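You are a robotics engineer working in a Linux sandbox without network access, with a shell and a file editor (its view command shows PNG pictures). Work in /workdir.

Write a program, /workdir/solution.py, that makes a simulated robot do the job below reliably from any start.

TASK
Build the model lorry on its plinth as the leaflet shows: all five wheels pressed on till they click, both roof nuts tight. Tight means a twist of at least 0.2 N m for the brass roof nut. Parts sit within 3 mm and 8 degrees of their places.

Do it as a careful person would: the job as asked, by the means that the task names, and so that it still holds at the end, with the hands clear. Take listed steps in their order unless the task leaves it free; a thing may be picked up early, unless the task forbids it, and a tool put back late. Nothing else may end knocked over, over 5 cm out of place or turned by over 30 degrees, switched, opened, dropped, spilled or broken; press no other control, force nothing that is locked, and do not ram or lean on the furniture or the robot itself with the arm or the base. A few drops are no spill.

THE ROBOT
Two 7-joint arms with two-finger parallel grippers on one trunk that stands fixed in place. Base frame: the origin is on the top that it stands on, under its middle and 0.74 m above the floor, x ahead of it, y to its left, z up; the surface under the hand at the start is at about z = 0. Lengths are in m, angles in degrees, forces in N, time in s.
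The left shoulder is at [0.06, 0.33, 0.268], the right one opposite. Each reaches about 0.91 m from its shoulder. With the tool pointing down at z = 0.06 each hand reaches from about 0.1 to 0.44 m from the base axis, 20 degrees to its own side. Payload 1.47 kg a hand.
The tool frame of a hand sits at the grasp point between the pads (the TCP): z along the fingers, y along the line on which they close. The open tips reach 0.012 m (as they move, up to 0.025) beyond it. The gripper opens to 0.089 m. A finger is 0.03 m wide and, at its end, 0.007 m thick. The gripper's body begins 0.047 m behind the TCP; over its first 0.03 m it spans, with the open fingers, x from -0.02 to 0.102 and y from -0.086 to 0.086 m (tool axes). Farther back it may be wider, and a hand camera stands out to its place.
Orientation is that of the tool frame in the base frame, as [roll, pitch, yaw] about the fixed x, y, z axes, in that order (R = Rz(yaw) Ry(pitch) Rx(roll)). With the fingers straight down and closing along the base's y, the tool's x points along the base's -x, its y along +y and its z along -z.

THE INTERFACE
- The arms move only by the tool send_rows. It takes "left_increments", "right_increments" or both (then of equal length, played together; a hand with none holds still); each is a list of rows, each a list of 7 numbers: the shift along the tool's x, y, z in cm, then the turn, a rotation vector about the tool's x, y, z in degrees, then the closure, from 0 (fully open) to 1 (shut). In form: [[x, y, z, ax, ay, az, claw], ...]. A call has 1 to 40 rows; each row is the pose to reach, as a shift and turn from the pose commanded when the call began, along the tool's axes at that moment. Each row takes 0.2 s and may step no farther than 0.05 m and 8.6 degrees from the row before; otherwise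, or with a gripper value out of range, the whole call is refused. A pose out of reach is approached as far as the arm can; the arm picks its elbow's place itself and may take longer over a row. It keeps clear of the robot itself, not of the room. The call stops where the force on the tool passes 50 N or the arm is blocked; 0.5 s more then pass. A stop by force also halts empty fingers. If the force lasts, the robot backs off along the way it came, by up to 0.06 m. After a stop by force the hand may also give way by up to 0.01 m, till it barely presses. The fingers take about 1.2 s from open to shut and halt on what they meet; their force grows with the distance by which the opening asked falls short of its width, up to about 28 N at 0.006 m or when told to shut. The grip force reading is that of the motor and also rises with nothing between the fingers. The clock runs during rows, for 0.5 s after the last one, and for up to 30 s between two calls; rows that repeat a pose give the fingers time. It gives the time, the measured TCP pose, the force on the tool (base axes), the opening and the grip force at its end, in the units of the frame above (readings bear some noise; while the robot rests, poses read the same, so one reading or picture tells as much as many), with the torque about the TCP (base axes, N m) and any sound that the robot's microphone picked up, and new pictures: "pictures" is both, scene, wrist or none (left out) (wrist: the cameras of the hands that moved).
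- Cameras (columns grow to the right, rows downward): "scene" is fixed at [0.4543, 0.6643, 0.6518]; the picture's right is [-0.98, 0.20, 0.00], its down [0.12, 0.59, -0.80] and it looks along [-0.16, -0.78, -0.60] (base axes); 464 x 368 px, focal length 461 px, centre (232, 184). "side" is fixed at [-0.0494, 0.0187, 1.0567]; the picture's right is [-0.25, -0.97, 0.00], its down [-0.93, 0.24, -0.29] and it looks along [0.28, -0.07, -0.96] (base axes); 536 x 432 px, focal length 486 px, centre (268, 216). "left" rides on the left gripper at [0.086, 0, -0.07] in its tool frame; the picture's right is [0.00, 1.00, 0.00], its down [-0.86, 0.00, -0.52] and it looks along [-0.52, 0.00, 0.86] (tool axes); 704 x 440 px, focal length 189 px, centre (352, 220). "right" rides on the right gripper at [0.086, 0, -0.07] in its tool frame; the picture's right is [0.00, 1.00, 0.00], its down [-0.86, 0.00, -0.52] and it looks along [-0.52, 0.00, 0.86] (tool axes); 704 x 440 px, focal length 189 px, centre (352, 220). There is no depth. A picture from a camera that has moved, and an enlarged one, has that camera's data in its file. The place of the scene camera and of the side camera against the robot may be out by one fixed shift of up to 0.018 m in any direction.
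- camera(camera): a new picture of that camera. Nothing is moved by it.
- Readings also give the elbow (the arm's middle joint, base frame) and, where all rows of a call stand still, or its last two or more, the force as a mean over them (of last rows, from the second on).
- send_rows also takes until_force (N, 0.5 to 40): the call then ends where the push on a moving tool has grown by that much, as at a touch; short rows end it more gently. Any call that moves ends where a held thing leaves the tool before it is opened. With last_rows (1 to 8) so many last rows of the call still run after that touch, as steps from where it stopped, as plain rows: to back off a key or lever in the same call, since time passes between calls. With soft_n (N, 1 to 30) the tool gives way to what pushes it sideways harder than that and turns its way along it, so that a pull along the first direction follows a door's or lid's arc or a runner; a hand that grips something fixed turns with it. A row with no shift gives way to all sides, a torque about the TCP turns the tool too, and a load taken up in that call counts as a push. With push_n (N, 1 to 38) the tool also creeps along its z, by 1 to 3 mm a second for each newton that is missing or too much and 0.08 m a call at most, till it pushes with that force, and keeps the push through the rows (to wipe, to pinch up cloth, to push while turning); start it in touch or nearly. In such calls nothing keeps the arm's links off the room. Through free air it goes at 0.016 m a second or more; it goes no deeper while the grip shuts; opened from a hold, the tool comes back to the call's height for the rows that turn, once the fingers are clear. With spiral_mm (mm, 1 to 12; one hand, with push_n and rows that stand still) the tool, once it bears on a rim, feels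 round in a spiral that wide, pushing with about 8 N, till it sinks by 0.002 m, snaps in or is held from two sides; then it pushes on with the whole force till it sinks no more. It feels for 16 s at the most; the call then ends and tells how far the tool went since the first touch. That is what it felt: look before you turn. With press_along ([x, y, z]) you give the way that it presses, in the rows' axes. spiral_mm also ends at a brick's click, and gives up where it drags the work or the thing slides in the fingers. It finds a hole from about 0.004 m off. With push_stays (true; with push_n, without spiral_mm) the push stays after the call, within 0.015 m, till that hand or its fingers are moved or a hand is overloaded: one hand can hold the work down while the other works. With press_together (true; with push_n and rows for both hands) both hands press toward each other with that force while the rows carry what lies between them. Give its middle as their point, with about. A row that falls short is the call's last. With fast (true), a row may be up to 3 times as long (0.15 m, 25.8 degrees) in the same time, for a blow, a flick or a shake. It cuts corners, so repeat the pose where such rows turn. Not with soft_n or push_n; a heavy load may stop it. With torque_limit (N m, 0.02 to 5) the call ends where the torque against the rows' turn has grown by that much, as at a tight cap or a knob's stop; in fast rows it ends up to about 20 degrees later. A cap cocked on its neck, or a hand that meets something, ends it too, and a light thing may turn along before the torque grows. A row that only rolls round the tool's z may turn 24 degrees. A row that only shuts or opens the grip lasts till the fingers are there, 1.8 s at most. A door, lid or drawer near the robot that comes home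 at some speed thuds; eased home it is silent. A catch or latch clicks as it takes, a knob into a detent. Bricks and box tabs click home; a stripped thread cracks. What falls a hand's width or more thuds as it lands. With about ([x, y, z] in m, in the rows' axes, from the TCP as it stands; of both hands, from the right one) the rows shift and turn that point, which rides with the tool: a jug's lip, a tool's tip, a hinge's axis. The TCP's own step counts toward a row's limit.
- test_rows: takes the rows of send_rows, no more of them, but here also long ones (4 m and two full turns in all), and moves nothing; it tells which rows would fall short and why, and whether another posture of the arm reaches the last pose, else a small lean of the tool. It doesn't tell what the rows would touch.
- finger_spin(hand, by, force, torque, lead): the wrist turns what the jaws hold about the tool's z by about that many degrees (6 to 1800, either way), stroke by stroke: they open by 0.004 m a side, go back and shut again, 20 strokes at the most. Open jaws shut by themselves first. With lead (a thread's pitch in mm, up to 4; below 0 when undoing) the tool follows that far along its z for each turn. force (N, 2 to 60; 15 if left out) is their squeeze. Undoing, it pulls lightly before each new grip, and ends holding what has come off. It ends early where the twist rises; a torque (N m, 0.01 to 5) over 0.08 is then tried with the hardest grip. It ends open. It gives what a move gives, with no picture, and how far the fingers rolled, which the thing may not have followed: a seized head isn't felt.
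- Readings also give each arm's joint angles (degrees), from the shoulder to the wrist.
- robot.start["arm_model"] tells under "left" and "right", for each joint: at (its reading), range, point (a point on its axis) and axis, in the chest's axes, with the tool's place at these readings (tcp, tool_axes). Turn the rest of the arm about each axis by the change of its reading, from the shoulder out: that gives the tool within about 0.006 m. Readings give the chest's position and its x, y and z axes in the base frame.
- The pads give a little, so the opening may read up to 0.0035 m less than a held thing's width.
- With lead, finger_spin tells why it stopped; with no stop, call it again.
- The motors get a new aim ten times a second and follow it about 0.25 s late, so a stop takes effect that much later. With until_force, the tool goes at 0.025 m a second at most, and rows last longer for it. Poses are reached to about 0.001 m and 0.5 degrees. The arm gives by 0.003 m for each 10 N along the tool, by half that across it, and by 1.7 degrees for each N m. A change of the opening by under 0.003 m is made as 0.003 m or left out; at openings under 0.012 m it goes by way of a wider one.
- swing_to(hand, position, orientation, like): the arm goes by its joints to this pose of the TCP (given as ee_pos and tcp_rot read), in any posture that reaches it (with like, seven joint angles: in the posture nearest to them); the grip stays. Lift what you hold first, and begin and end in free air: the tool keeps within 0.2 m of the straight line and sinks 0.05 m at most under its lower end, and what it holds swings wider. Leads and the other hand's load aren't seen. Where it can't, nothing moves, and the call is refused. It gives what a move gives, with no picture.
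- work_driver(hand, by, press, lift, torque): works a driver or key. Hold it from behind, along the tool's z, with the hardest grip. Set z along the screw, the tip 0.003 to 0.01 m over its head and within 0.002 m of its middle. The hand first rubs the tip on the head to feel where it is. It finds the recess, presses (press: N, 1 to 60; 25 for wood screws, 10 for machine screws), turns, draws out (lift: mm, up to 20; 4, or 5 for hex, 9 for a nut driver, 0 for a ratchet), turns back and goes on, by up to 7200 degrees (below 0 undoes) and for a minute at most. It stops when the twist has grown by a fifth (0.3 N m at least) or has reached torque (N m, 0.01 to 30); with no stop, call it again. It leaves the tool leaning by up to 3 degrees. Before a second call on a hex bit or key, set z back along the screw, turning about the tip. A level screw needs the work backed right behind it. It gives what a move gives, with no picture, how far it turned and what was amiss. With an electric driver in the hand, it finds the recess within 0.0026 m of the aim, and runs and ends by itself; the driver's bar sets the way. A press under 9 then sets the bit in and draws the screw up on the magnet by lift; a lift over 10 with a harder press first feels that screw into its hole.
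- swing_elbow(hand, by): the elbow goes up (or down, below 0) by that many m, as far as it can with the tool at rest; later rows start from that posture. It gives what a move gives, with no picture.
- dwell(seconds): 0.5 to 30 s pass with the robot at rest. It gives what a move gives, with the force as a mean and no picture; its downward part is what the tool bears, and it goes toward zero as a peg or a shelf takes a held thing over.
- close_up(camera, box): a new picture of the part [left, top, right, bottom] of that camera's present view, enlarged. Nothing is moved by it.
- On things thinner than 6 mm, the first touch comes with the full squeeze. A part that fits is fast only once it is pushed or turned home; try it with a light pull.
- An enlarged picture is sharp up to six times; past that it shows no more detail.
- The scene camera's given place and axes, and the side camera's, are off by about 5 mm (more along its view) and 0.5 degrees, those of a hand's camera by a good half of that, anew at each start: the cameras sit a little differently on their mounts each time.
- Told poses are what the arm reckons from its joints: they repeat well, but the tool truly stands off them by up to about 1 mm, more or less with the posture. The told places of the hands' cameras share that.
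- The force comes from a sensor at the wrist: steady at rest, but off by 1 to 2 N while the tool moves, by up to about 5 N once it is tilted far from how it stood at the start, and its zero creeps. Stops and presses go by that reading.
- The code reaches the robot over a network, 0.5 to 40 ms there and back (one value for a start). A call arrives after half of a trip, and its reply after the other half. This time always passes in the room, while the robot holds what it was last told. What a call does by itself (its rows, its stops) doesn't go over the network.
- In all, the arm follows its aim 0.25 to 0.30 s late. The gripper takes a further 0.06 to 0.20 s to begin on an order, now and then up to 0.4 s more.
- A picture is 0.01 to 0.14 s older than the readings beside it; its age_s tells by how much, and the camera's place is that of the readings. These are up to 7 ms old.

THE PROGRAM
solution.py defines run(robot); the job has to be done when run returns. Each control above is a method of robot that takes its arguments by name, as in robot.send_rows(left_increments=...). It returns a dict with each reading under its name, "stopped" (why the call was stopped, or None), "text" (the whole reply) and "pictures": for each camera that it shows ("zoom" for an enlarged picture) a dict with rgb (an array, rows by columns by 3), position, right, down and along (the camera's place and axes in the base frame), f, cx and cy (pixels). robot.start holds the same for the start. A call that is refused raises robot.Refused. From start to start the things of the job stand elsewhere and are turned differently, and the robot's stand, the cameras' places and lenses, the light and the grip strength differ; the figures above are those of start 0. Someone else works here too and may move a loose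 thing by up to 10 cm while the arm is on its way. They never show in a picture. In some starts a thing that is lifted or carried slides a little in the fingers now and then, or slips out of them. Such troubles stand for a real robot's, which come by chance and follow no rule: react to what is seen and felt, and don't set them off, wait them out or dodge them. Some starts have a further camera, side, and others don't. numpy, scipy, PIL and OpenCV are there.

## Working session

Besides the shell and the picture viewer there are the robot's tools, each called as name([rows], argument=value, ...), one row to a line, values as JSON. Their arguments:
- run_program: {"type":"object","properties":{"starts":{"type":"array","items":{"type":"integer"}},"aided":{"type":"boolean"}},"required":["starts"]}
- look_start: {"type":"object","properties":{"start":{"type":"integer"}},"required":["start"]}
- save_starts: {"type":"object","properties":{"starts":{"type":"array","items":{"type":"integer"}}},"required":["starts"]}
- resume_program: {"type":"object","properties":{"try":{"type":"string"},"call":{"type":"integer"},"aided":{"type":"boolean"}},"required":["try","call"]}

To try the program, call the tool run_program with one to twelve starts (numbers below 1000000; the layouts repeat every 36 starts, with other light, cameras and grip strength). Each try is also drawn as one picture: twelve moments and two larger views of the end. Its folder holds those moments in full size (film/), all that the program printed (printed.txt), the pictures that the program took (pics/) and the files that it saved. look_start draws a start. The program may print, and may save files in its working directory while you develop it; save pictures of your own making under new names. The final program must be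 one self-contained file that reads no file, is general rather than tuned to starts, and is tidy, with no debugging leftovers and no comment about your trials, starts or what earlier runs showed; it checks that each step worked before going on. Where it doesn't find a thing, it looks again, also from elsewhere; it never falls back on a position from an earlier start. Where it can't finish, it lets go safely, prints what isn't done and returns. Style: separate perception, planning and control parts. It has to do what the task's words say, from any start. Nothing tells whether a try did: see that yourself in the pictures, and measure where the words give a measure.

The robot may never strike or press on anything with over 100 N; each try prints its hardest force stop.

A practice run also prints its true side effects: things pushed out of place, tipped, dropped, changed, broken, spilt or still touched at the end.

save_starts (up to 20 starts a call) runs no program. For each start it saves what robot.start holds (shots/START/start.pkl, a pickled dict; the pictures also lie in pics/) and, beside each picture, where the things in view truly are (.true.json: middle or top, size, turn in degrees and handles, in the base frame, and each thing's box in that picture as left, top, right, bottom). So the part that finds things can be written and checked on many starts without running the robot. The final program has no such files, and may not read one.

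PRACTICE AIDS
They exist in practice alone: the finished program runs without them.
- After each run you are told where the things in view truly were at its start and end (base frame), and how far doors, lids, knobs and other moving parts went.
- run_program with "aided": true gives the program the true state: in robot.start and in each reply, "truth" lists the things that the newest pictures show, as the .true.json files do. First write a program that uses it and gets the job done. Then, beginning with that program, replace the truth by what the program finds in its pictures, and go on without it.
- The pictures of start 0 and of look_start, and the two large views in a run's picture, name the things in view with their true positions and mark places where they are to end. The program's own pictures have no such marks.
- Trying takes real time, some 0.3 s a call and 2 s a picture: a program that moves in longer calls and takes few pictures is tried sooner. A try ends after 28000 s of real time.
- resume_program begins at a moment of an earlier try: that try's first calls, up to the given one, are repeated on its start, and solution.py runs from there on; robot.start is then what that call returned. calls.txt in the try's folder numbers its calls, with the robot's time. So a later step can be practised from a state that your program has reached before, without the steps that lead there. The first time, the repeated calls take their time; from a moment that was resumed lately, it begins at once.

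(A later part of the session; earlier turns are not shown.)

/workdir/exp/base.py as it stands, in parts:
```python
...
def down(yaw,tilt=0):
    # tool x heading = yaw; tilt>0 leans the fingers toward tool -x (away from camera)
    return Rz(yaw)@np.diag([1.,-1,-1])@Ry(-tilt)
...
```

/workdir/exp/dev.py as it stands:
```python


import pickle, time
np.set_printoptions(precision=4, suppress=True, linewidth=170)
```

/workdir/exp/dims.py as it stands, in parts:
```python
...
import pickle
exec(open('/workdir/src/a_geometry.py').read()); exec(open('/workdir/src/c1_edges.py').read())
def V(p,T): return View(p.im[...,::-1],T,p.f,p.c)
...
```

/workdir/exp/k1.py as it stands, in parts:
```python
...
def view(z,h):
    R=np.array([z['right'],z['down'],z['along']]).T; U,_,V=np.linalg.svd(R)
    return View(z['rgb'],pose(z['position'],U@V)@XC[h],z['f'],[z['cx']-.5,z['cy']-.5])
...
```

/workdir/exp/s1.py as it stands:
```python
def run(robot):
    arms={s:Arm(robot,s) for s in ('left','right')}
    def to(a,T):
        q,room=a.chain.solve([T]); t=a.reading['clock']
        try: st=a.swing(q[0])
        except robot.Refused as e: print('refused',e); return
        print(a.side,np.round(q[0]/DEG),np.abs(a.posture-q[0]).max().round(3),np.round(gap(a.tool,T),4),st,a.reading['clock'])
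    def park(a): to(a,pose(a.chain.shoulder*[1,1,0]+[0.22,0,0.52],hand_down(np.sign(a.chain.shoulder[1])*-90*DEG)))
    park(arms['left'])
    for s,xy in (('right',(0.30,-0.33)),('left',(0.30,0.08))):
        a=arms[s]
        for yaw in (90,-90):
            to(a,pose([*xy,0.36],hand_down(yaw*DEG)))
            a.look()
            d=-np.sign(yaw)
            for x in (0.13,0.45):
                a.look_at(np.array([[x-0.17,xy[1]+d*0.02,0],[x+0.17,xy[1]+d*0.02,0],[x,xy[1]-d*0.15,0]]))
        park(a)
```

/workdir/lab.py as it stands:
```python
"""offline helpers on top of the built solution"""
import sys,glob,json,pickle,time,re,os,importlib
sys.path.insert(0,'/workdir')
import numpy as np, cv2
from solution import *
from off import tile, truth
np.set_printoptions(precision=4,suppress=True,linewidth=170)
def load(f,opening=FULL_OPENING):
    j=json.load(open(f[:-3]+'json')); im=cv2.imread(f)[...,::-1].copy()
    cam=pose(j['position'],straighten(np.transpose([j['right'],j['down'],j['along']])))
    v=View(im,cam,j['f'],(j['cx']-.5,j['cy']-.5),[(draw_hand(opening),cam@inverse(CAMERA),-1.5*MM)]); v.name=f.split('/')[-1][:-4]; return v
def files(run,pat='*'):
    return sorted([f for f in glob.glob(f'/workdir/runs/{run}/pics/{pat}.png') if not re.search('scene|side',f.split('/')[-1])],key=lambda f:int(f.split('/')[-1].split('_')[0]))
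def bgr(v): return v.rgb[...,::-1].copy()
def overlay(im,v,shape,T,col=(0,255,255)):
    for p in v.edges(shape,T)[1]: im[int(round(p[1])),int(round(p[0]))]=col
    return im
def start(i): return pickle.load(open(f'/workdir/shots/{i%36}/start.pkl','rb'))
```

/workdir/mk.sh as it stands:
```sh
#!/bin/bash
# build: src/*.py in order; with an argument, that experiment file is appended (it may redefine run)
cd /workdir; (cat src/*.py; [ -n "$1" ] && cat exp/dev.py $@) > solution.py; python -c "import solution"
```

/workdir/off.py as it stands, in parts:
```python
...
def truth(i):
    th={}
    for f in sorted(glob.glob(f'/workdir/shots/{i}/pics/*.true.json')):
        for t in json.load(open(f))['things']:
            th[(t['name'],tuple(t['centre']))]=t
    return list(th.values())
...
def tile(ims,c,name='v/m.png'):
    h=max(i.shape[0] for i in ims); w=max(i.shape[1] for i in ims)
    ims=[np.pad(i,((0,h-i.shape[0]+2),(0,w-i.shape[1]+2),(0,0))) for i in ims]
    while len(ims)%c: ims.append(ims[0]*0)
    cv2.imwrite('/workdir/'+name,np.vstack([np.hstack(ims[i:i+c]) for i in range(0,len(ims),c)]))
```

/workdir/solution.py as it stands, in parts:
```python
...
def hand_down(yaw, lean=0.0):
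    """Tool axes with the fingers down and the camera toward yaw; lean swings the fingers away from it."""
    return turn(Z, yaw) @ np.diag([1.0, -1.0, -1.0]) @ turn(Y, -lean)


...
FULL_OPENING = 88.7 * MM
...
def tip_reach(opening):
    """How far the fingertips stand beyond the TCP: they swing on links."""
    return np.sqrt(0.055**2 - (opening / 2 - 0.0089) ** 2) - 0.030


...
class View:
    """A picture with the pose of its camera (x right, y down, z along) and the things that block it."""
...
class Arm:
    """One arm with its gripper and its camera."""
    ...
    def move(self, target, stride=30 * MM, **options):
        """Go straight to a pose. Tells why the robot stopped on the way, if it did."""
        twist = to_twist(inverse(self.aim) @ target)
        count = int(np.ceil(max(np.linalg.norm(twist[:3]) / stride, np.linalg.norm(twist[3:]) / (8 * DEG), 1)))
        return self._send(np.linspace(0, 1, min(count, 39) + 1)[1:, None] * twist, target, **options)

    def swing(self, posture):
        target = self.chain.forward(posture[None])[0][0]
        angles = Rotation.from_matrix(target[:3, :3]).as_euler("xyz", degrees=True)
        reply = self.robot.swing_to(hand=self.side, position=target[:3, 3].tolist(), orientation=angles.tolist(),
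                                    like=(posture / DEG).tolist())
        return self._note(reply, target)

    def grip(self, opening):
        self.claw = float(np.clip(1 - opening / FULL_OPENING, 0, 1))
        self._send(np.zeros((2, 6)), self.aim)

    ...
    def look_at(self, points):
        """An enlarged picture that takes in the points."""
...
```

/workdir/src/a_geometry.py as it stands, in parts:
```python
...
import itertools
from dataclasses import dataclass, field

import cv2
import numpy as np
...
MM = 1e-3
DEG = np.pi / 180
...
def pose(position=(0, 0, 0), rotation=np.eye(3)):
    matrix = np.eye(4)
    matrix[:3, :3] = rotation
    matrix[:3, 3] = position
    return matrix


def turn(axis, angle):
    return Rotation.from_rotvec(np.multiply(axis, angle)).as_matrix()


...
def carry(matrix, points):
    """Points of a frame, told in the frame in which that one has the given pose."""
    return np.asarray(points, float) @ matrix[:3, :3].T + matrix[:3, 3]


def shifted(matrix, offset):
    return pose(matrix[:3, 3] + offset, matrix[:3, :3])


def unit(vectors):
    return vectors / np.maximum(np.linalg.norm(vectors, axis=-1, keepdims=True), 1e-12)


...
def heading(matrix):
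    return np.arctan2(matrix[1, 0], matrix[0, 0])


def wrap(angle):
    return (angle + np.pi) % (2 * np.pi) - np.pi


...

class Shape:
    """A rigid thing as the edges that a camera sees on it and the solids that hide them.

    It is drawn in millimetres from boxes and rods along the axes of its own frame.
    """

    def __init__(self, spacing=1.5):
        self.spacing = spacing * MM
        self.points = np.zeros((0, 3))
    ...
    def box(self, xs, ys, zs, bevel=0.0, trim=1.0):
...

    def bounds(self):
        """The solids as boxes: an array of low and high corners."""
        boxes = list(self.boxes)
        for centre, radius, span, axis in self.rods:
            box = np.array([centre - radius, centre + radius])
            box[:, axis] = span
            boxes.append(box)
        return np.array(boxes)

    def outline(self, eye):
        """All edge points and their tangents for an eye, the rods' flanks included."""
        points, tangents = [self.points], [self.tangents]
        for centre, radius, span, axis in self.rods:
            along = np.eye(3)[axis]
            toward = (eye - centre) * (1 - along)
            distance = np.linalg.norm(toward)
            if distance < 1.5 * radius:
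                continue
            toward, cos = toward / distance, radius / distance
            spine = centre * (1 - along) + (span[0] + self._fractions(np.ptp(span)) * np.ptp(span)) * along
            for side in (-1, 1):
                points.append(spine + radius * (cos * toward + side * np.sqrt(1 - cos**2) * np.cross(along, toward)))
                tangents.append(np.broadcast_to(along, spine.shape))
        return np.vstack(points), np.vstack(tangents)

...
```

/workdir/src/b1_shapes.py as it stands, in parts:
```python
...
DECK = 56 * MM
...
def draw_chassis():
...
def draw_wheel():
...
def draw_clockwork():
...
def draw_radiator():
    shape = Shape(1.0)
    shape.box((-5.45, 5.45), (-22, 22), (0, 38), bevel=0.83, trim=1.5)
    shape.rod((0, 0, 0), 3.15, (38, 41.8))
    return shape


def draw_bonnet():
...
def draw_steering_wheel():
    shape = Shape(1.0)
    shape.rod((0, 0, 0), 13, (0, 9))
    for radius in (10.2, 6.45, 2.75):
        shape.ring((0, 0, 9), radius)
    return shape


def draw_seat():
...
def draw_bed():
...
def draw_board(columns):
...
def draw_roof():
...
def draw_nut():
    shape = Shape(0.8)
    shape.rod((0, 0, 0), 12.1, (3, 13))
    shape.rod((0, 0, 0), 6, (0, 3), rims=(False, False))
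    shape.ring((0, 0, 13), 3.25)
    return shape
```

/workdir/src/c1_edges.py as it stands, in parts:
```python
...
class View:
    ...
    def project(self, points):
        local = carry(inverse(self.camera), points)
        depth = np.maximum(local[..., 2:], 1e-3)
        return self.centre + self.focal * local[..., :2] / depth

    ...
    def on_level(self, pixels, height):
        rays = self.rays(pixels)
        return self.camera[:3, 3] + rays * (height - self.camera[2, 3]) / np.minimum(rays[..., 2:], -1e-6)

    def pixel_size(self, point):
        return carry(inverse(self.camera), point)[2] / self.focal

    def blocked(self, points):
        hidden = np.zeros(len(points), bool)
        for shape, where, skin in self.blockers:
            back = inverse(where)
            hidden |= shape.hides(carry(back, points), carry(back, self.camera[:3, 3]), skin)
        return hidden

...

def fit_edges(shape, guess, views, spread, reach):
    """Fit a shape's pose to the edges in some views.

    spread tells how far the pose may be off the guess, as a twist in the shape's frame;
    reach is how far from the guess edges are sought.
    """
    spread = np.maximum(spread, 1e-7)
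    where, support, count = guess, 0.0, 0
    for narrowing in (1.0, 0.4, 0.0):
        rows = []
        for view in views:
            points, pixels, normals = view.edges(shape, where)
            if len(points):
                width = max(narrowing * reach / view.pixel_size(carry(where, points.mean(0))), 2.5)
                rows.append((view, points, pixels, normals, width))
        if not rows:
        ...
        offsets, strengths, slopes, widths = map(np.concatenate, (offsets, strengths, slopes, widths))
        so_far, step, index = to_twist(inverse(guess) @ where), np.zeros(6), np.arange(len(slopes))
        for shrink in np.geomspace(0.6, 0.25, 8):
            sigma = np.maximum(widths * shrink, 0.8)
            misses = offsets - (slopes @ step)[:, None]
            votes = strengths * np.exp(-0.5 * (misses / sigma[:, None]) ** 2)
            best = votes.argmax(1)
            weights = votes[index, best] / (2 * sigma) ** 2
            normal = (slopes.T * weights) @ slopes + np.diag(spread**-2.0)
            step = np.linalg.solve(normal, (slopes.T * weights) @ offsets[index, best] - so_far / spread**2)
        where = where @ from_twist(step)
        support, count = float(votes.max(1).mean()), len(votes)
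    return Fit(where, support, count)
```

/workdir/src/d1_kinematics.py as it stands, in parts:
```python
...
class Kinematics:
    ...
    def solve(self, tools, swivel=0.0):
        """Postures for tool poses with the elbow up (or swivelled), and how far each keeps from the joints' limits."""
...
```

View /workdir/v/m.png

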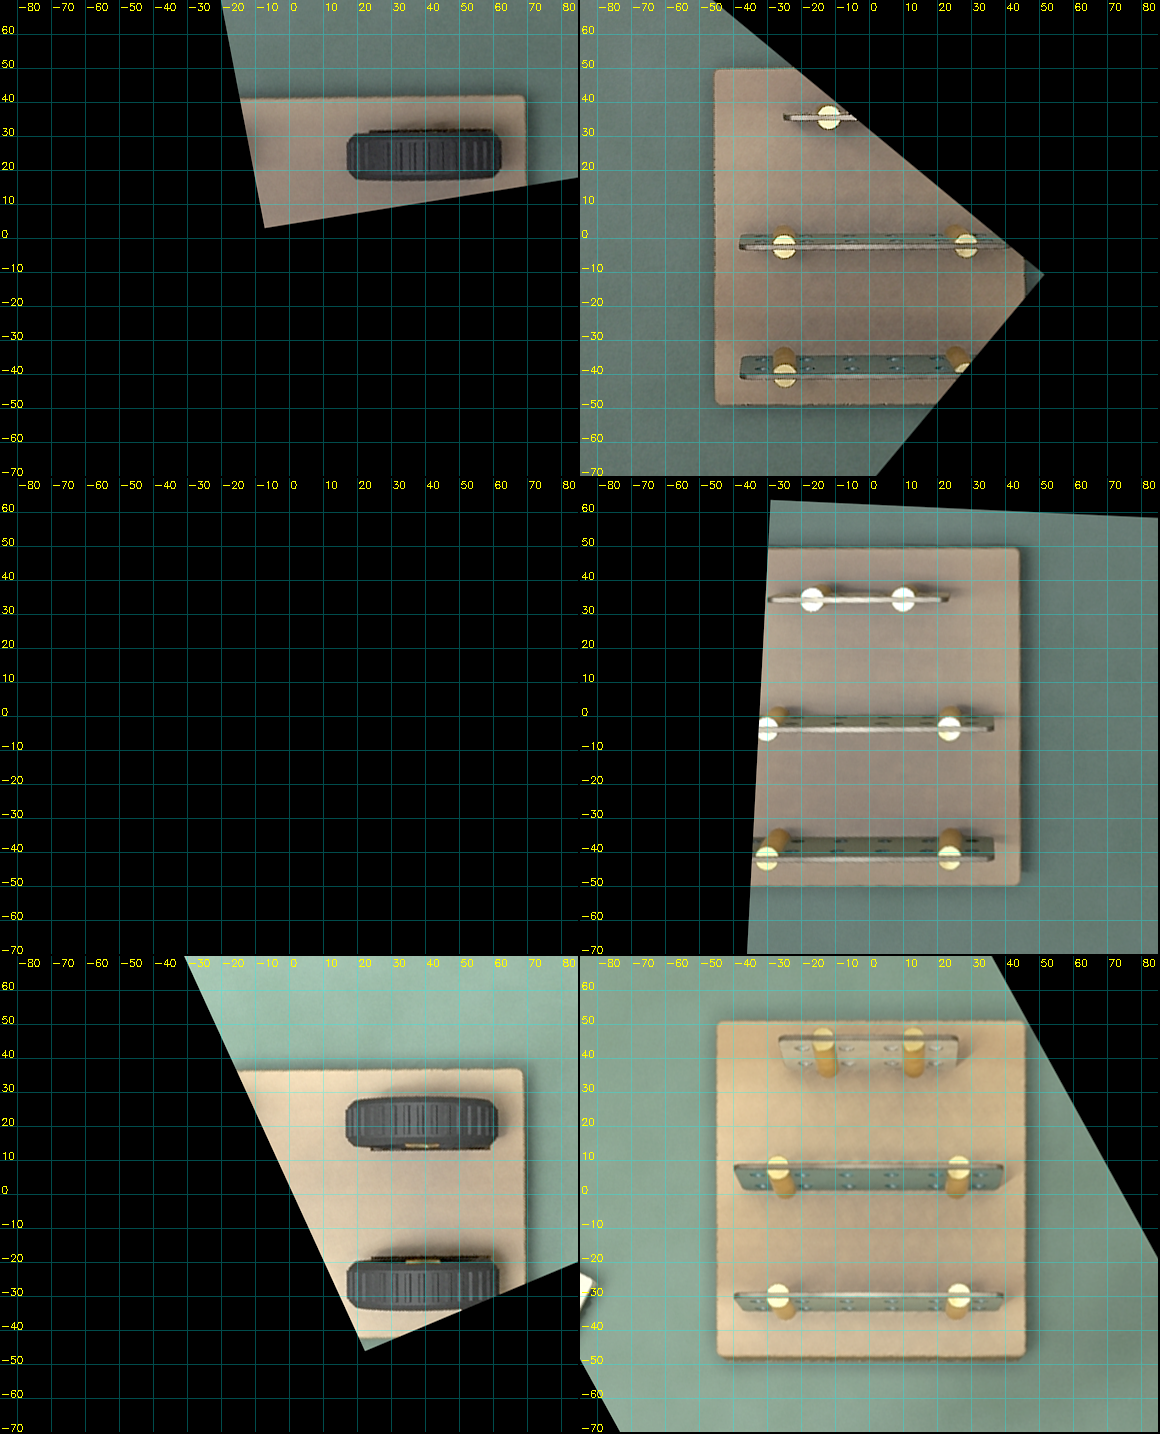

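```bash
cd /workdir && python - <<'EOF'
s=open('src/a_geometry.py').read()
s=s.replace('''from dataclasses import dataclass, field
''','''from dataclasses import dataclass, field
from functools import cached_property
''')
old=s[s.index('    def bounds(self):'):s.index('    def outline(self, eye):')]
s=s.replace(old,'''    @cached_property
    def hulls(self):
        """The corners of each solid, a rod taken as a prism."""
        hulls = [np.array(list(itertools.product(*box.T))) for box in self.boxes]
        angle = np.arange(16)[:, None] * np.pi / 8
        for centre, radius, span, axis in self.rods:
            u, v, along = np.roll(np.eye(3), -axis - 1, 0)
            rim = centre * (1 - along) + radius * (np.cos(angle) * u + np.sin(angle) * v)
            hulls.append(np.vstack([rim + level * along for level in span]))
        return hulls

    @cached_property
    def corners(self):
        return np.vstack(self.hulls)

    @cached_property
    def middle(self):
        return (self.corners.min(0) + self.corners.max(0)) / 2

    @cached_property
    def radius(self):
        return np.linalg.norm(self.corners - self.middle, axis=1).max()

    @cached_property
    def surface(self):
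        """Points spread over the solids' surfaces."""
        def steps(low, high):
            return np.linspace(low, high, int((high - low) / (3.5 * MM)) + 2)

        points = []
        for low, high in self.boxes:
            lattice = np.array(list(itertools.product(*map(steps, low, high))))
            points.append(lattice[((lattice == low) | (lattice == high)).any(1)])
        for centre, radius, span, axis in self.rods:
            u, v, along = np.roll(np.eye(3), -axis - 1, 0)
            angle = np.linspace(0, 2 * np.pi, 8 + int(radius / (0.7 * MM)), endpoint=False)[:, None]
            rim = np.cos(angle) * u + np.sin(angle) * v
            rings = [(radius, level) for level in steps(*span)] + list(itertools.product(steps(0, radius)[:-1], span))
            points += [centre * (1 - along) + size * rim + level * along for size, level in rings]
        return np.vstack(points)

    def distance(self, points):
        """How near the points come to the solids; below zero, how deep they go in."""
        nearest = np.inf
        for low, high in self.boxes:
            nearest = min(nearest, _box_distance(np.maximum(low - points, points - high)))
        for centre, radius, span, axis in self.rods:
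            radial = np.linalg.norm(np.delete(points - centre, axis, 1), axis=1) - radius
            axial = np.maximum(span[0] - points[:, axis], points[:, axis] - span[1])
            nearest = min(nearest, _box_distance(np.c_[radial, axial]))
        return nearest

''')
s=s.replace('''class Shape:''','''def _box_distance(excess):
    return (np.linalg.norm(np.maximum(excess, 0), axis=1) + np.minimum(excess.max(1), 0)).min(initial=np.inf)


class Shape:''')
open('src/a_geometry.py','w').write(s)

s=open('src/b1_shapes.py').read()
s+='''

def draw_rack(half_x, half_y, height):
    shape = Shape(1.5)
    shape.box((-half_x, half_x), (-half_y, half_y), (0, height), trim=3)
    return shape
'''
open('src/b1_shapes.py','w').write(s)

s=open('src/c1_edges.py').read()
s=s.replace('''    def blocked(self, points):''','''    @cached_property
    def bare(self):
        """Which pixels show the bare green table top."""
        tone = np.log(cv2.GaussianBlur(self.rgb.astype(np.float32), (0, 0), 0.8) + 4)
        light = tone[..., 1]
        tint = light[..., None] - tone[..., ::2]
        samples, levels = tint[::3, ::3].reshape(-1, 2), light[::3, ::3].ravel()
        greenish = (samples.sum(1) > 0.24) & (levels > 3.4)
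        green = np.array([0.21, 0.17])
        for width in (0.1, 0.07, 0.05, 0.04, 0.04):
            weights = greenish * np.exp(-0.5 * ((samples - green) ** 2).sum(1) / width**2) + 1e-12
            green = weights @ samples / weights.sum()
        shade = light - weights @ levels / weights.sum()
        off = tint - green
        richness = off @ unit(green)
        stray = np.hypot(off @ unit(green[::-1] * [1, -1]), np.where(richness > 0, 0.6, 0.9) * richness)
        bare = ((stray < 0.095) & (shade > -1.2) & (shade < 0.55)).astype(np.uint8)
        return cv2.morphologyEx(bare, cv2.MORPH_OPEN, np.ones((3, 3))).astype(bool)

    def silhouette(self, shape, where, shrink=1):
        """The pixels that a shape covers, in a picture made smaller by a whole factor."""
        canvas = np.zeros((self.size[::-1] + shrink - 1) // shrink, np.uint8)
        pixels = np.clip(self.project(carry(where, shape.corners)) / shrink, -4000, 4000)
        for hull in np.split(np.rint(pixels * 16).astype(np.int32), np.cumsum([len(h) for h in shape.hulls])[:-1]):
            cv2.fillConvexPoly(canvas, cv2.convexHull(hull), 1, shift=4)
        return canvas.astype(bool)

    def blocked(self, points):''')
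s=s.replace('''def fit_edges(shape, guess, views, spread, reach):
    """Fit a shape's pose to the edges in some views.

    spread tells how far the pose may be off the guess, as a twist in the shape's frame;
    reach is how far from the guess edges are sought.
    """
    spread = np.maximum(spread, 1e-7)
''','''def fit_edges(shape, guess, views, spread, reach, axes=np.eye(3)):
    """Fit a shape's pose to the edges in some views.

    spread tells how far the pose may be off the guess, as shifts along the axes and turns about them;
    reach is how far from the guess edges are sought.
    """
    whiten = np.kron(np.eye(2), axes.T @ guess[:3, :3]) / np.maximum(spread, 1e-6)[:, None]
    prior = whiten.T @ whiten
''')
s=s.replace('''            normal = (slopes.T * weights) @ slopes + np.diag(spread**-2.0)
            step = np.linalg.solve(normal, (slopes.T * weights) @ offsets[index, best] - so_far / spread**2)
''','''            pull = slopes.T * weights
            step = np.linalg.solve(pull @ slopes + prior, pull @ offsets[index, best] - prior @ so_far)
''')
open('src/c1_edges.py','w').write(s)
EOF
cat > src/b3_kit.py <<'EOF'


# ======================================================================================
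# The parts
# ======================================================================================

@dataclass(eq=False)
class Kind:
    name: str
    shape: Shape
    slots: tuple = ()


@dataclass(eq=False)
class Thing:
    kind: Kind
    pose: np.ndarray


CHASSIS = Kind("chassis", draw_chassis())
WHEEL = Kind("wheel", draw_wheel())
CLOCKWORK = Kind("clockwork unit", draw_clockwork())
RADIATOR = Kind("radiator", draw_radiator())
BONNET = Kind("bonnet", draw_bonnet())
STEERING_WHEEL = Kind("steering wheel", draw_steering_wheel())
SEAT = Kind("seat", draw_seat())
BED = Kind("load bed", draw_bed())
TAILBOARD = Kind("tailboard", draw_board(4))
SIDEBOARD = Kind("sideboard", draw_board(6))
ROOF = Kind("roof", draw_roof())
NUT = Kind("nut", draw_nut())
WHEEL_RACK = Kind("wheel rack", draw_rack(68, 39.5, 12))
BOARD_RACK = Kind("board rack", draw_rack(45.5, 49.5, 16))
EOF
cat > src/c2_search.py <<'EOF'


ON_TABLE = np.array([5 * MM, 5 * MM, 0.1 * MM, 0, 0, 6 * DEG])


def find_patches(view, known):
    """The patches in a view that stand free on the table and are none of the known things."""
    foreign = ~view.bare
    for shape, where in known:
        margin = 1 + 2 * int(np.ceil(4 * MM / max(view.pixel_size(where[:3, 3]), 0.1 * MM)))
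        foreign &= cv2.dilate(view.silhouette(shape, where).astype(np.uint8), np.ones((margin, margin))) == 0
    foreign = cv2.morphologyEx(ndimage.binary_fill_holes(foreign).astype(np.uint8), cv2.MORPH_OPEN, np.ones((3, 3)))
    count, labels, stats, _ = cv2.connectedComponentsWithStats(foreign)
    return [labels == label for label in range(1, count) if stats[label, cv2.CC_STAT_AREA] >= 20]


def centroid(mask):
    moments = cv2.moments(mask.astype(np.uint8))
    return np.array([moments["m10"], moments["m01"]]) / max(moments["m00"], 1)


def overlap(first, second):
    return np.count_nonzero(first & second) / max(np.count_nonzero(first | second), 1)


def match_outline(view, patch, shape, rest, shrink=3):
    """The places and turns on the table at which a shape, resting in a given way, covers a patch best."""
    small = patch[::shrink, ::shrink]
    middle = carry(rest, shape.middle)
    spot = view.on_level(centroid(patch), middle[2])
    yaws = np.linspace(0, 2 * np.pi, int(np.clip(shape.radius / MM, 24, 120)), endpoint=False)
    poses, scores = [], []
    for yaw in yaws:
        where = pose(spot, turn(Z, yaw)) @ pose(-middle) @ rest
        drawn = view.silhouette(shape, where, shrink)
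        if not 0.3 < drawn.sum() / max(small.sum(), 1) < 3:
            return []
        poses.append(shifted(where, spot - view.on_level(centroid(drawn) * shrink, middle[2])))
        scores.append(overlap(view.silhouette(shape, poses[-1], shrink), small))
    scores = np.array(scores)
    peaks = (scores >= ndimage.maximum_filter1d(scores, len(yaws) // 8, mode="wrap")) & (scores > 0.5)
    return [poses[index] for index in np.argsort(-scores) if peaks[index]][:4]


def recognise(view, patch, choices):
    """The thing, out of some kinds and their ways of resting, that best explains a patch, and its score."""
    ranked = []
    for kind, rest in choices:
        for guess in match_outline(view, patch, kind.shape, rest):
            fit = fit_edges(kind.shape, guess, [view], ON_TABLE * [1, 1, 1, 1, 1, 2], 4 * MM)
            cover = overlap(view.silhouette(kind.shape, fit.pose), patch)
            ranked.append((fit.support * cover**2, Thing(kind, fit.pose), fit.support, cover))
    return sorted(ranked, key=lambda entry: -entry[0])
EOF
cat > src/c3_room.py <<'EOF'


class Room:
    """What stands round the kit, as a map of heights that every glimpse of bare table cuts down."""

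    CELL = 0.0125
    CORNER = np.array([-0.45, -1.25, 0.0])
    CELLS = (120, 184, 72)
    TALLEST = 0.28

    def __init__(self):
        self.spots = self.CORNER + np.moveaxis(np.indices(self.CELLS[:2] + (1,)), 0, -1)[:, :, 0] * self.CELL
        self.heights = np.full(self.CELLS[:2], self.TALLEST)
        self.field = None

    def carve(self, view):
        bare = cv2.morphologyEx(view.bare.astype(np.uint8), cv2.MORPH_OPEN, np.ones((5, 5)))
        for level in np.arange(0, self.TALLEST, self.CELL):
            points = self.spots + level * Z
            pixels = view.project(points).astype(np.float32)
            seen = cv2.remap(bare, pixels, None, cv2.INTER_NEAREST) > 0
            seen &= unit(points - view.camera[:3, 3])[..., 2] < -0.4
            self.heights[seen] = np.minimum(self.heights[seen], level)

    def top(self):
        """The table top's cells, and those behind it where the robot stands; beyond them are the walls."""
        labels, _ = ndimage.label(self.heights == 0)
        sizes = np.bincount(labels.ravel())
        cells = np.argwhere((labels > 0) & (sizes[labels] > 60))
        cells = np.vstack([cells, cells * [0, 1]])[:, ::-1].astype(np.int32)
        return cv2.fillConvexPoly(np.zeros(self.CELLS[:2], np.uint8), cv2.convexHull(cells), 1) > 0
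EOF
./mk.sh exp/s1.py && cat > exp/m3.py <<'EOF'
from lab import *
ims=[]
for i in (2,4,9,10,21,27):
    V=[load(f) for f in files(f'012_start{i}') if 'zoom' not in f]; r=Room(); t=time.time()
    for v in V: r.carve(v)
    h=np.where(r.top(),r.heights/0.35,1); im=cv2.applyColorMap((h*255).astype(np.uint8)[::-1,::-1],cv2.COLORMAP_VIRIDIS); ims.append(cv2.resize(im,(704,440),interpolation=0))
    v=V[3+i%3]; im=bgr(v); im[v.bare]//=3; 
    for p in find_patches(v,[]): cv2.drawContours(im,cv2.findContours(p.astype(np.uint8),0,1)[0],-1,(0,255,255),1)
    ims.append(im)
print(time.time()-t); tile([cv2.resize(i,None,fx=.66,fy=.66,interpolation=cv2.INTER_AREA) for i in ims],4)
EOF
python -m exp.m3
```

```text
0.4658684730529785
```

View /workdir/v/m.png

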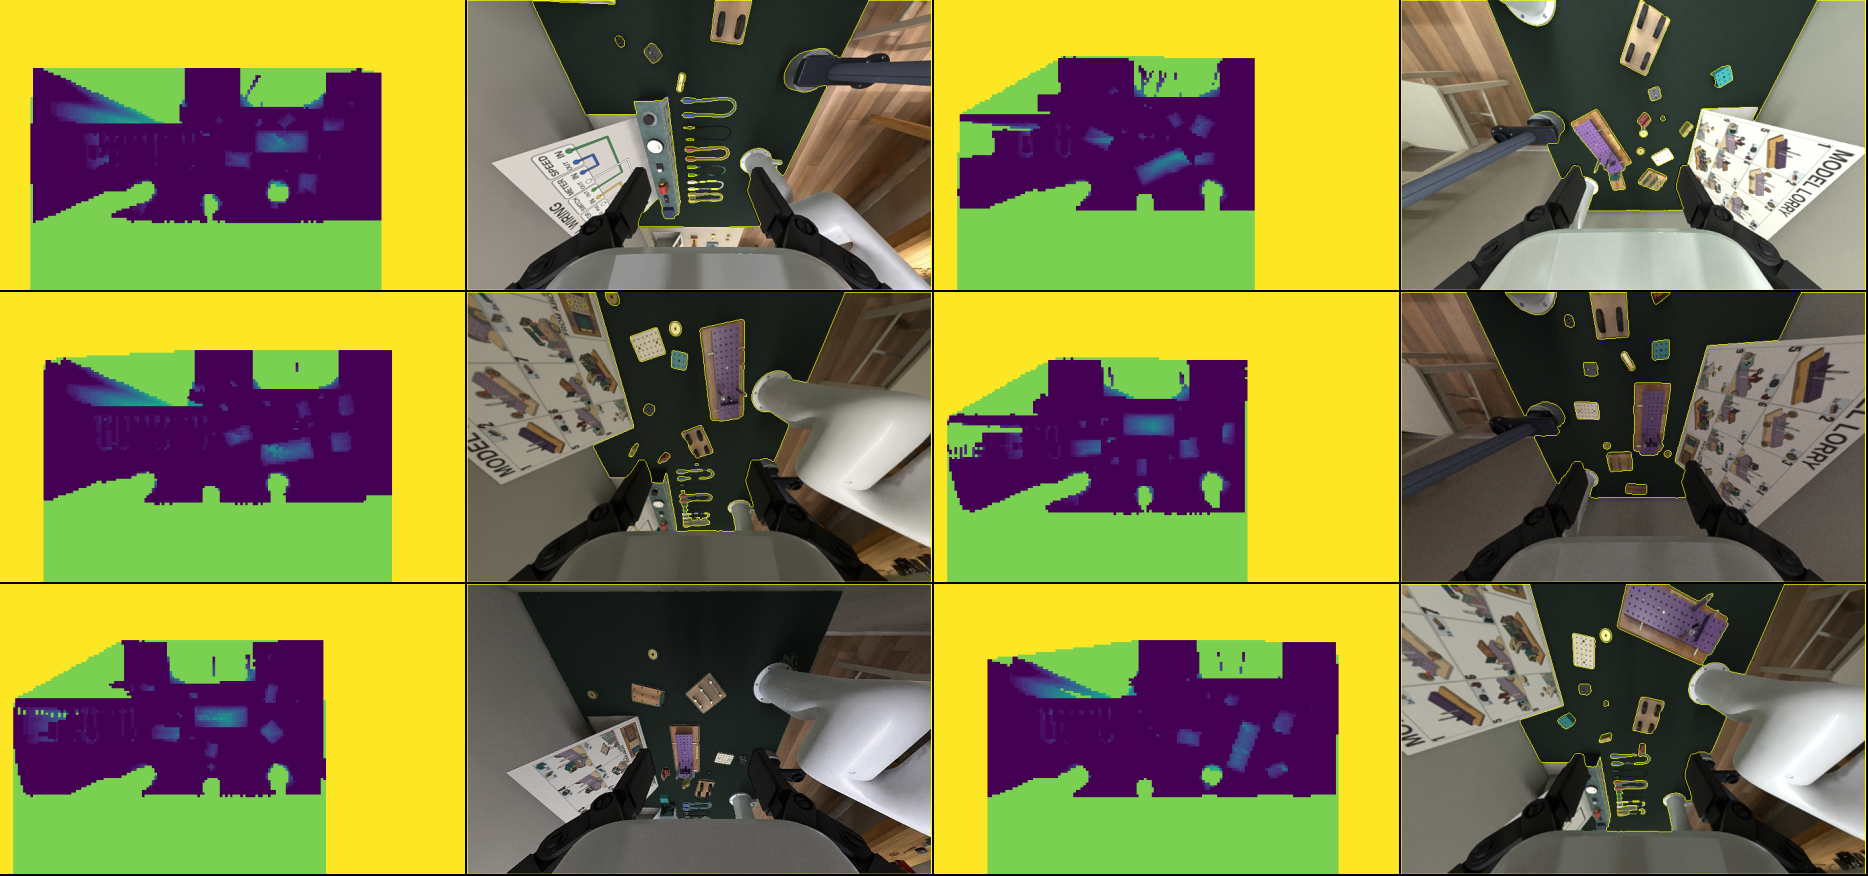

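```bash
cd /workdir && cat > exp/m4.py <<'EOF'
from lab import *
ims=[]
for i in (4,10,21):
  for k in (0,5):
    v=[load(f) for f in files(f'012_start{i}') if 'zoom' not in f][k]
    tone=np.log(cv2.GaussianBlur(v.rgb.astype(np.float32),(0,0),0.8)+4); tint=tone[...,1:2]-tone[...,::2]; g=np.median(tint[v.bare],0); off=tint-g
    a=off@unit(g); b=off@unit(g[::-1]*[1,-1])
    sl=np.s_[:300,300:704] if k==0 else np.s_[100:400,200:604]
    ims+=[bgr(v)[sl]]+[cv2.applyColorMap(np.clip(128+x*800,0,255).astype(np.uint8),cv2.COLORMAP_JET)[sl] for x in (a,b)]
tile([cv2.resize(i,None,fx=.75,fy=.75,interpolation=cv2.INTER_AREA) for i in ims],6)
EOF
python -m exp.m4
```

```text
(no output)
```

View /workdir/v/m.png

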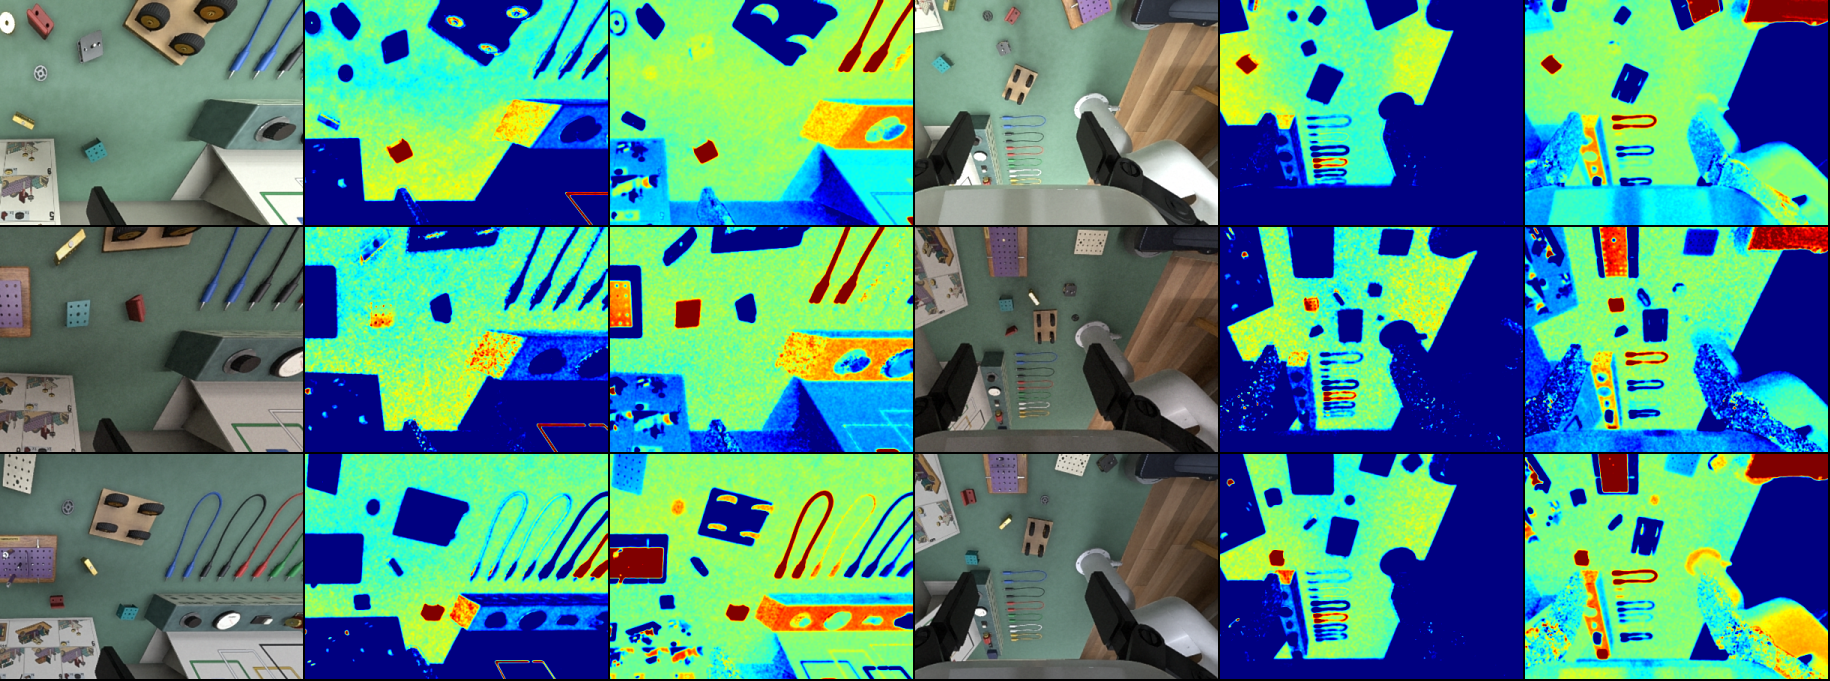

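```bash
cd /workdir && python - <<'EOF'
s=open('src/c1_edges.py').read()
old=s[s.index('    @cached_property\n    def bare'):s.index('    def silhouette')]
s=s.replace(old,'''    @cached_property
    def against_table(self):
        """How each pixel differs from the green table top in hue, in richness and in light."""
        tone = np.log(cv2.GaussianBlur(self.rgb.astype(np.float32), (0, 0), 1.0) + 4)
        light = tone[..., 1]
        tint = light[..., None] - tone[..., ::2]
        samples, levels = tint[::3, ::3].reshape(-1, 2), light[::3, ::3].ravel()
        greenish = (samples.sum(1) > 0.24) & (levels > 3.4)
        green = np.array([0.21, 0.17])
        for width in (0.1, 0.07, 0.05, 0.04, 0.04):
            weights = greenish * np.exp(-0.5 * ((samples - green) ** 2).sum(1) / width**2) + 1e-12
            green = weights @ samples / weights.sum()
        tint = tint - green
        return tint @ unit(green[::-1] * [1, -1]), tint @ unit(green), light - weights @ levels / weights.sum()

    @cached_property
    def bare(self):
        """Which pixels show the bare table top."""
        hue, richness, light = self.against_table
        stray = np.hypot(hue / 0.075, richness / np.where(richness > 0, 0.16, 0.11))
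        return ndimage.binary_opening((stray < 1) & (light > -1.2) & (light < 0.55), np.ones((3, 3)))

    def open_table(self):
        """The wide, even stretches of bare table top: no look-alike with an edge round it counts."""
        hue, _, light = self.against_table
        even = (np.abs(hue) < 0.05) & (ndimage.gaussian_gradient_magnitude(light, 0.8) < 0.035)
        labels, _ = ndimage.label(ndimage.binary_opening(self.bare & even, np.ones((3, 3))))
        return ndimage.binary_dilation((labels > 0) & (np.bincount(labels.ravel())[labels] > 2500)) & self.bare

''')
open('src/c1_edges.py','w').write(s)
s=open('src/c3_room.py').read()
s=s.replace("bare = cv2.morphologyEx(view.bare.astype(np.uint8), cv2.MORPH_OPEN, np.ones((5, 5)))","bare = view.open_table().astype(np.uint8)")
open('src/c3_room.py','w').write(s)
s=open('src/c2_search.py').read()
old=s[s.index("    foreign = cv2.morphologyEx(ndimage"):s.index('def centroid')]
s=s.replace(old,'''    labels, _ = ndimage.label(ndimage.binary_opening(foreign, np.ones((3, 3))))
    sizes = np.bincount(labels.ravel())
    return [labels == label for label in np.flatnonzero(sizes >= 20) if label]


''')
s=s.replace('''    ranked = []
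    for kind, rest''','''    patch = ndimage.binary_fill_holes(patch)
    ranked = []
    for kind, rest''')
open('src/c2_search.py','w').write(s)
EOF
./mk.sh exp/s1.py && python -m exp.m3
```

```text
0.7608432769775391
```

View /workdir/v/m.png

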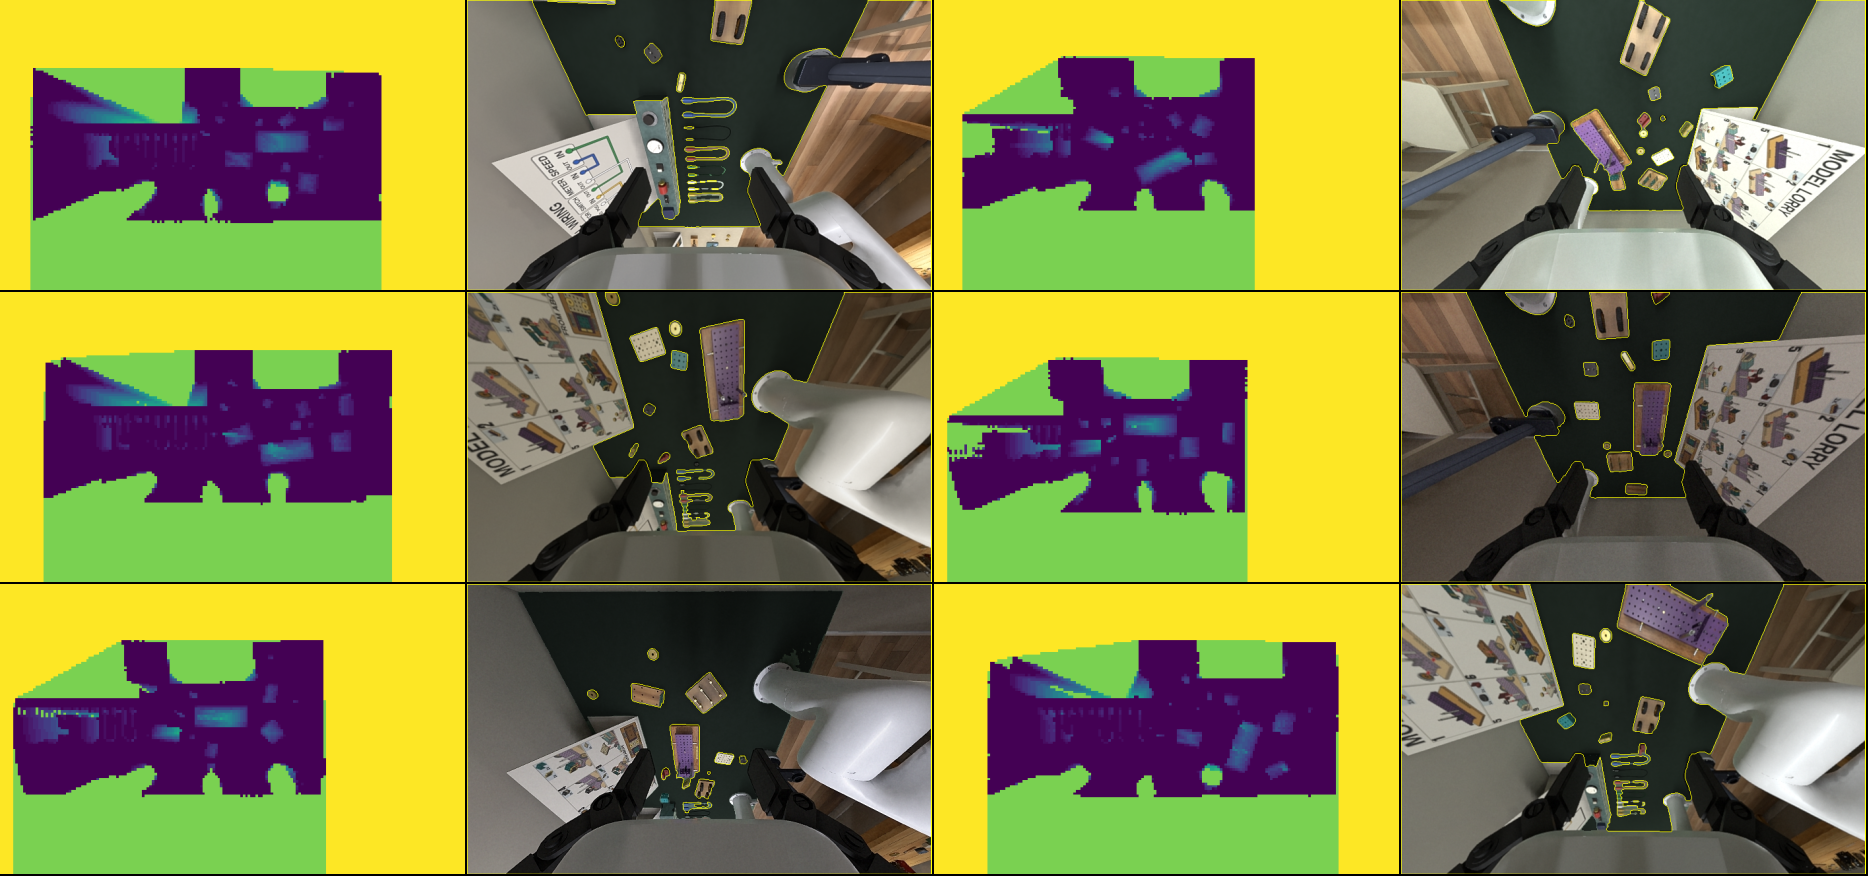

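```bash
cd /workdir && cat > exp/m5.py <<'EOF'
from lab import *
KS=[CHASSIS,WHEEL_RACK,BOARD_RACK,BED,ROOF,BONNET,CLOCKWORK,RADIATOR,SEAT,STEERING_WHEEL,NUT]
ch=[(k,pose((0,0,DECK if k is CHASSIS else 0))) for k in KS]
for i in (2,4,9,10,21,27):
    th=truth(i)
    for f in files(f'012_start{i}','*zoom'):
        v=load(f)
        for p in find_patches(v,[]):
            if p[0].any() or p[-1].any() or p[:,0].any() or p[:,-1].any() or p.sum()<500: continue
            t=time.time(); r=recognise(v,p,ch); c=v.on_level(centroid(p),0.015)
            T=min(th,key=lambda t:np.linalg.norm(t['centre'][:2]-c[:2])); d=np.linalg.norm(T['centre'][:2]-c[:2])
            if not r: print(i,T['name'],round(d,3),'none'); continue
            o=[x for x in r if x[1].kind is not r[0][1].kind][:1]; same=[x for x in r[1:] if x[1].kind is r[0][1].kind][:3]
            col=[np.median(a[ndimage.binary_erosion(p,iterations=2)]).round(2) for a in v.against_table]
            print(i,T['name'][-9:] if d<.06 else '?','|',r[0][1].kind.name[:8],np.round([r[0][0],*r[0][2:]],2),np.round((r[0][1].pose[:2,3]-T['centre'][:2])*1000),round(wrap(heading(r[0][1].pose)-T['yaw']*DEG)/DEG),[round(x[0],2) for x in same],'|',[(x[1].kind.name[:6],round(x[0],2)) for x in o],np.array(col),round(time.time()-t,1))
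EOF
python -m exp.m5
```

```text
2  cab seat | seat [0.56 0.6  0.96] [0. 4.] 1 [np.float64(0.18), np.float64(0.1)] | [('clockw', np.float64(0.16))] [-0.41 -0.77 -0.69] 0.4
2 al bonnet | bonnet [0.62 0.65 0.98] [ 0. -3.] 0 [np.float64(0.62), np.float64(0.4), np.float64(0.4)] | [('clockw', np.float64(0.19))] [0.3  0.19 0.3 ] 0.5
2  cab roof | roof [0.57 0.59 0.98] [-3. -3.] 180 [np.float64(0.57)] | [('load b', np.float64(0.13))] [-0.13 -0.22  0.63] 0.4
2 work unit | clockwor [0.66 0.69 0.98] [-0. -1.] 0 [np.float64(0.66), np.float64(0.59), np.float64(0.58)] | [('bonnet', np.float64(0.18))] [-0.   -0.26 -0.47] 0.5
2  radiator | radiator [0.54 0.61 0.94] [-1. -0.] 0 [np.float64(0.54)] | [('seat', np.float64(0.08))] [-0.45 -0.09  0.62] 0.3
4 work unit | clockwor [0.6  0.65 0.96] [-4.  0.] 0 [np.float64(0.59), np.float64(0.55), np.float64(0.55)] | [('bonnet', np.float64(0.21))] [ 0.02 -0.26 -0.29] 0.5
4  cab seat | nut [0.42 0.74 0.75] [  6. -52.] 114 [np.float64(0.42), np.float64(0.42), np.float64(0.42)] | [('steeri', np.float64(0.16))] [-0.   -0.29  0.49] 0.5
4  radiator | radiator [0.61 0.65 0.97] [2. 2.] 0 [np.float64(0.61)] | [('seat', np.float64(0.25))] [-0.51 -0.01 -0.19] 0.7
4  cab seat | seat [0.7  0.78 0.95] [4. 2.] 0 [np.float64(0.31)] | [('clockw', np.float64(0.16))] [-0.31 -0.72 -0.48] 0.4
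4 ing wheel | nut [0.57 0.7  0.9 ] [2. 2.] 64 [np.float64(0.57), np.float64(0.57), np.float64(0.57)] | [('steeri', np.float64(0.48))] [-0.   -0.27 -0.47] 0.2
9 work unit | clockwor [0.67 0.76 0.94] [-3. -0.] 180 [np.float64(0.67), np.float64(0.62), np.float64(0.62)] | [('seat', np.float64(0.2))] [-0.08 -0.24 -0.59] 0.5
9 al bonnet | bonnet [0.75 0.79 0.98] [ 1. -0.] -180 [np.float64(0.75), np.float64(0.44), np.float64(0.44)] | [('clockw', np.float64(0.11))] [0.25 0.02 0.27] 0.4
9 ing wheel | nut [0.7  0.85 0.91] [2. 0.] 8 [np.float64(0.7), np.float64(0.7), np.float64(0.7)] | [('steeri', np.float64(0.66))] [-0.02 -0.27 -0.08] 0.6
10 work unit | clockwor [0.66 0.71 0.96] [ 0. -0.] 179 [np.float64(0.66), np.float64(0.61), np.float64(0.6)] | [('seat', np.float64(0.22))] [-0.02 -0.26 -0.21] 0.6
10 al bonnet | bonnet [0.85 0.91 0.97] [ 0. -1.] 180 [np.float64(0.85), np.float64(0.42), np.float64(0.42)] | [('clockw', np.float64(0.09))] [0.31 0.15 0.19] 0.4
10  cab roof | roof [0.71 0.76 0.97] [-0. -1.] -180 [np.float64(0.71), np.float64(0.05)] | [('load b', np.float64(0.12))] [-0.14 -0.21  0.63] 0.5
21  load bed | load bed [0.62 0.64 0.98] [-0.  1.] 1 [np.float64(0.14)] | [('roof', np.float64(0.19))] [-0.41 -0.36  0.06] 0.4
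21  roof nut | nut [0.61 0.71 0.93] [-4.  0.] 149 [np.float64(0.61), np.float64(0.61), np.float64(0.6)] | [('steeri', np.float64(0.22))] [-0.52 -0.14  0.5 ] 0.2
21 ing wheel | steering [0.64 0.73 0.94] [ 1. -3.] -97 [np.float64(0.64), np.float64(0.64), np.float64(0.63)] | [('nut', np.float64(0.56))] [ 0.07 -0.26 -0.09] 0.2
21  radiator | radiator [0.56 0.62 0.95] [ 1. -3.] -180 [np.float64(0.56)] | [('seat', np.float64(0.1))] [-0.45 -0.18  0.62] 0.3
21  cab roof | roof [0.81 0.86 0.97] [0. 1.] 1 [np.float64(0.81)] | [('load b', np.float64(0.14))] [-0.06 -0.25  0.68] 0.3
21 work unit | clockwor [0.65 0.72 0.95] [-0.  0.] -180 [np.float64(0.65), np.float64(0.59), np.float64(0.59)] | [('seat', np.float64(0.17))] [ 0.04 -0.25 -0.67] 0.4
27 ing wheel | nut [0.59 0.75 0.88] [ 3. -1.] -75 [np.float64(0.59), np.float64(0.59), np.float64(0.58)] | [('steeri', np.float64(0.58))] [-0.02 -0.27 -0.48] 0.2
27 work unit | clockwor [0.67 0.74 0.95] [ 4. -1.] 0 [np.float64(0.66), np.float64(0.61), np.float64(0.61)] | [('seat', np.float64(0.23))] [-0.03 -0.25 -0.6 ] 0.4
27  roof nut | nut [0.56 0.74 0.87] [-6.  1.] -107 [np.float64(0.55), np.float64(0.55), np.float64(0.55)] | [('steeri', np.float64(0.18))] [-0.42 -0.05  0.79] 0.2
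27  cab roof | roof [0.7  0.72 0.99] [-6.  1.] 0 [np.float64(0.7)] | [('load b', np.float64(0.08))] [-0.13 -0.22  0.65] 0.2
```

```bash
cd /workdir
cat > exp/s2.py <<'EOF'
def run(robot):
    a=Arm(robot,'left'); chs=CHASSIS.shape
    def to(T):
        q,room=a.chain.solve([T]); a.swing(q[0])
    to(pose([0.25,0.2,0.25],hand_down(-60*DEG)))
    for w in (FULL_OPENING,0.06,0.04,0.02):
        a.grip(w); print(a.opening); t=tip_reach(a.opening)
        a.look_at(carry(a.tool,[[x,y*(w/2+0.012),z] for x in(-.017,.017) for y in(-1,1) for z in(t+.003,t-.04)]))
    a.grip(FULL_OPENING)
    for x,y,z,yaw,lean in ((.33,-.12,.17,0,0),(.33,-.12,.17,90,0),(.33,-.12,.17,-90,0),(.33,-.12,.17,-170,0),(.35,-.2,.15,-70,0),(.31,-.03,.17,-70,25),(.33,-.12,.17,20,25),(.33,-.12,.19,-160,-20)):
        to(pose([x,y,z+.05],hand_down(yaw*DEG,lean*DEG))); a.move(pose([x,y,z],hand_down(yaw*DEG,lean*DEG)))
        a.look_at(np.array([[.337+i*.07,-.117+j*.09,.056] for i in(-1,1) for j in(-1,1)]))
EOF
./mk.sh exp/s2.py
```

```text
(no output)
```

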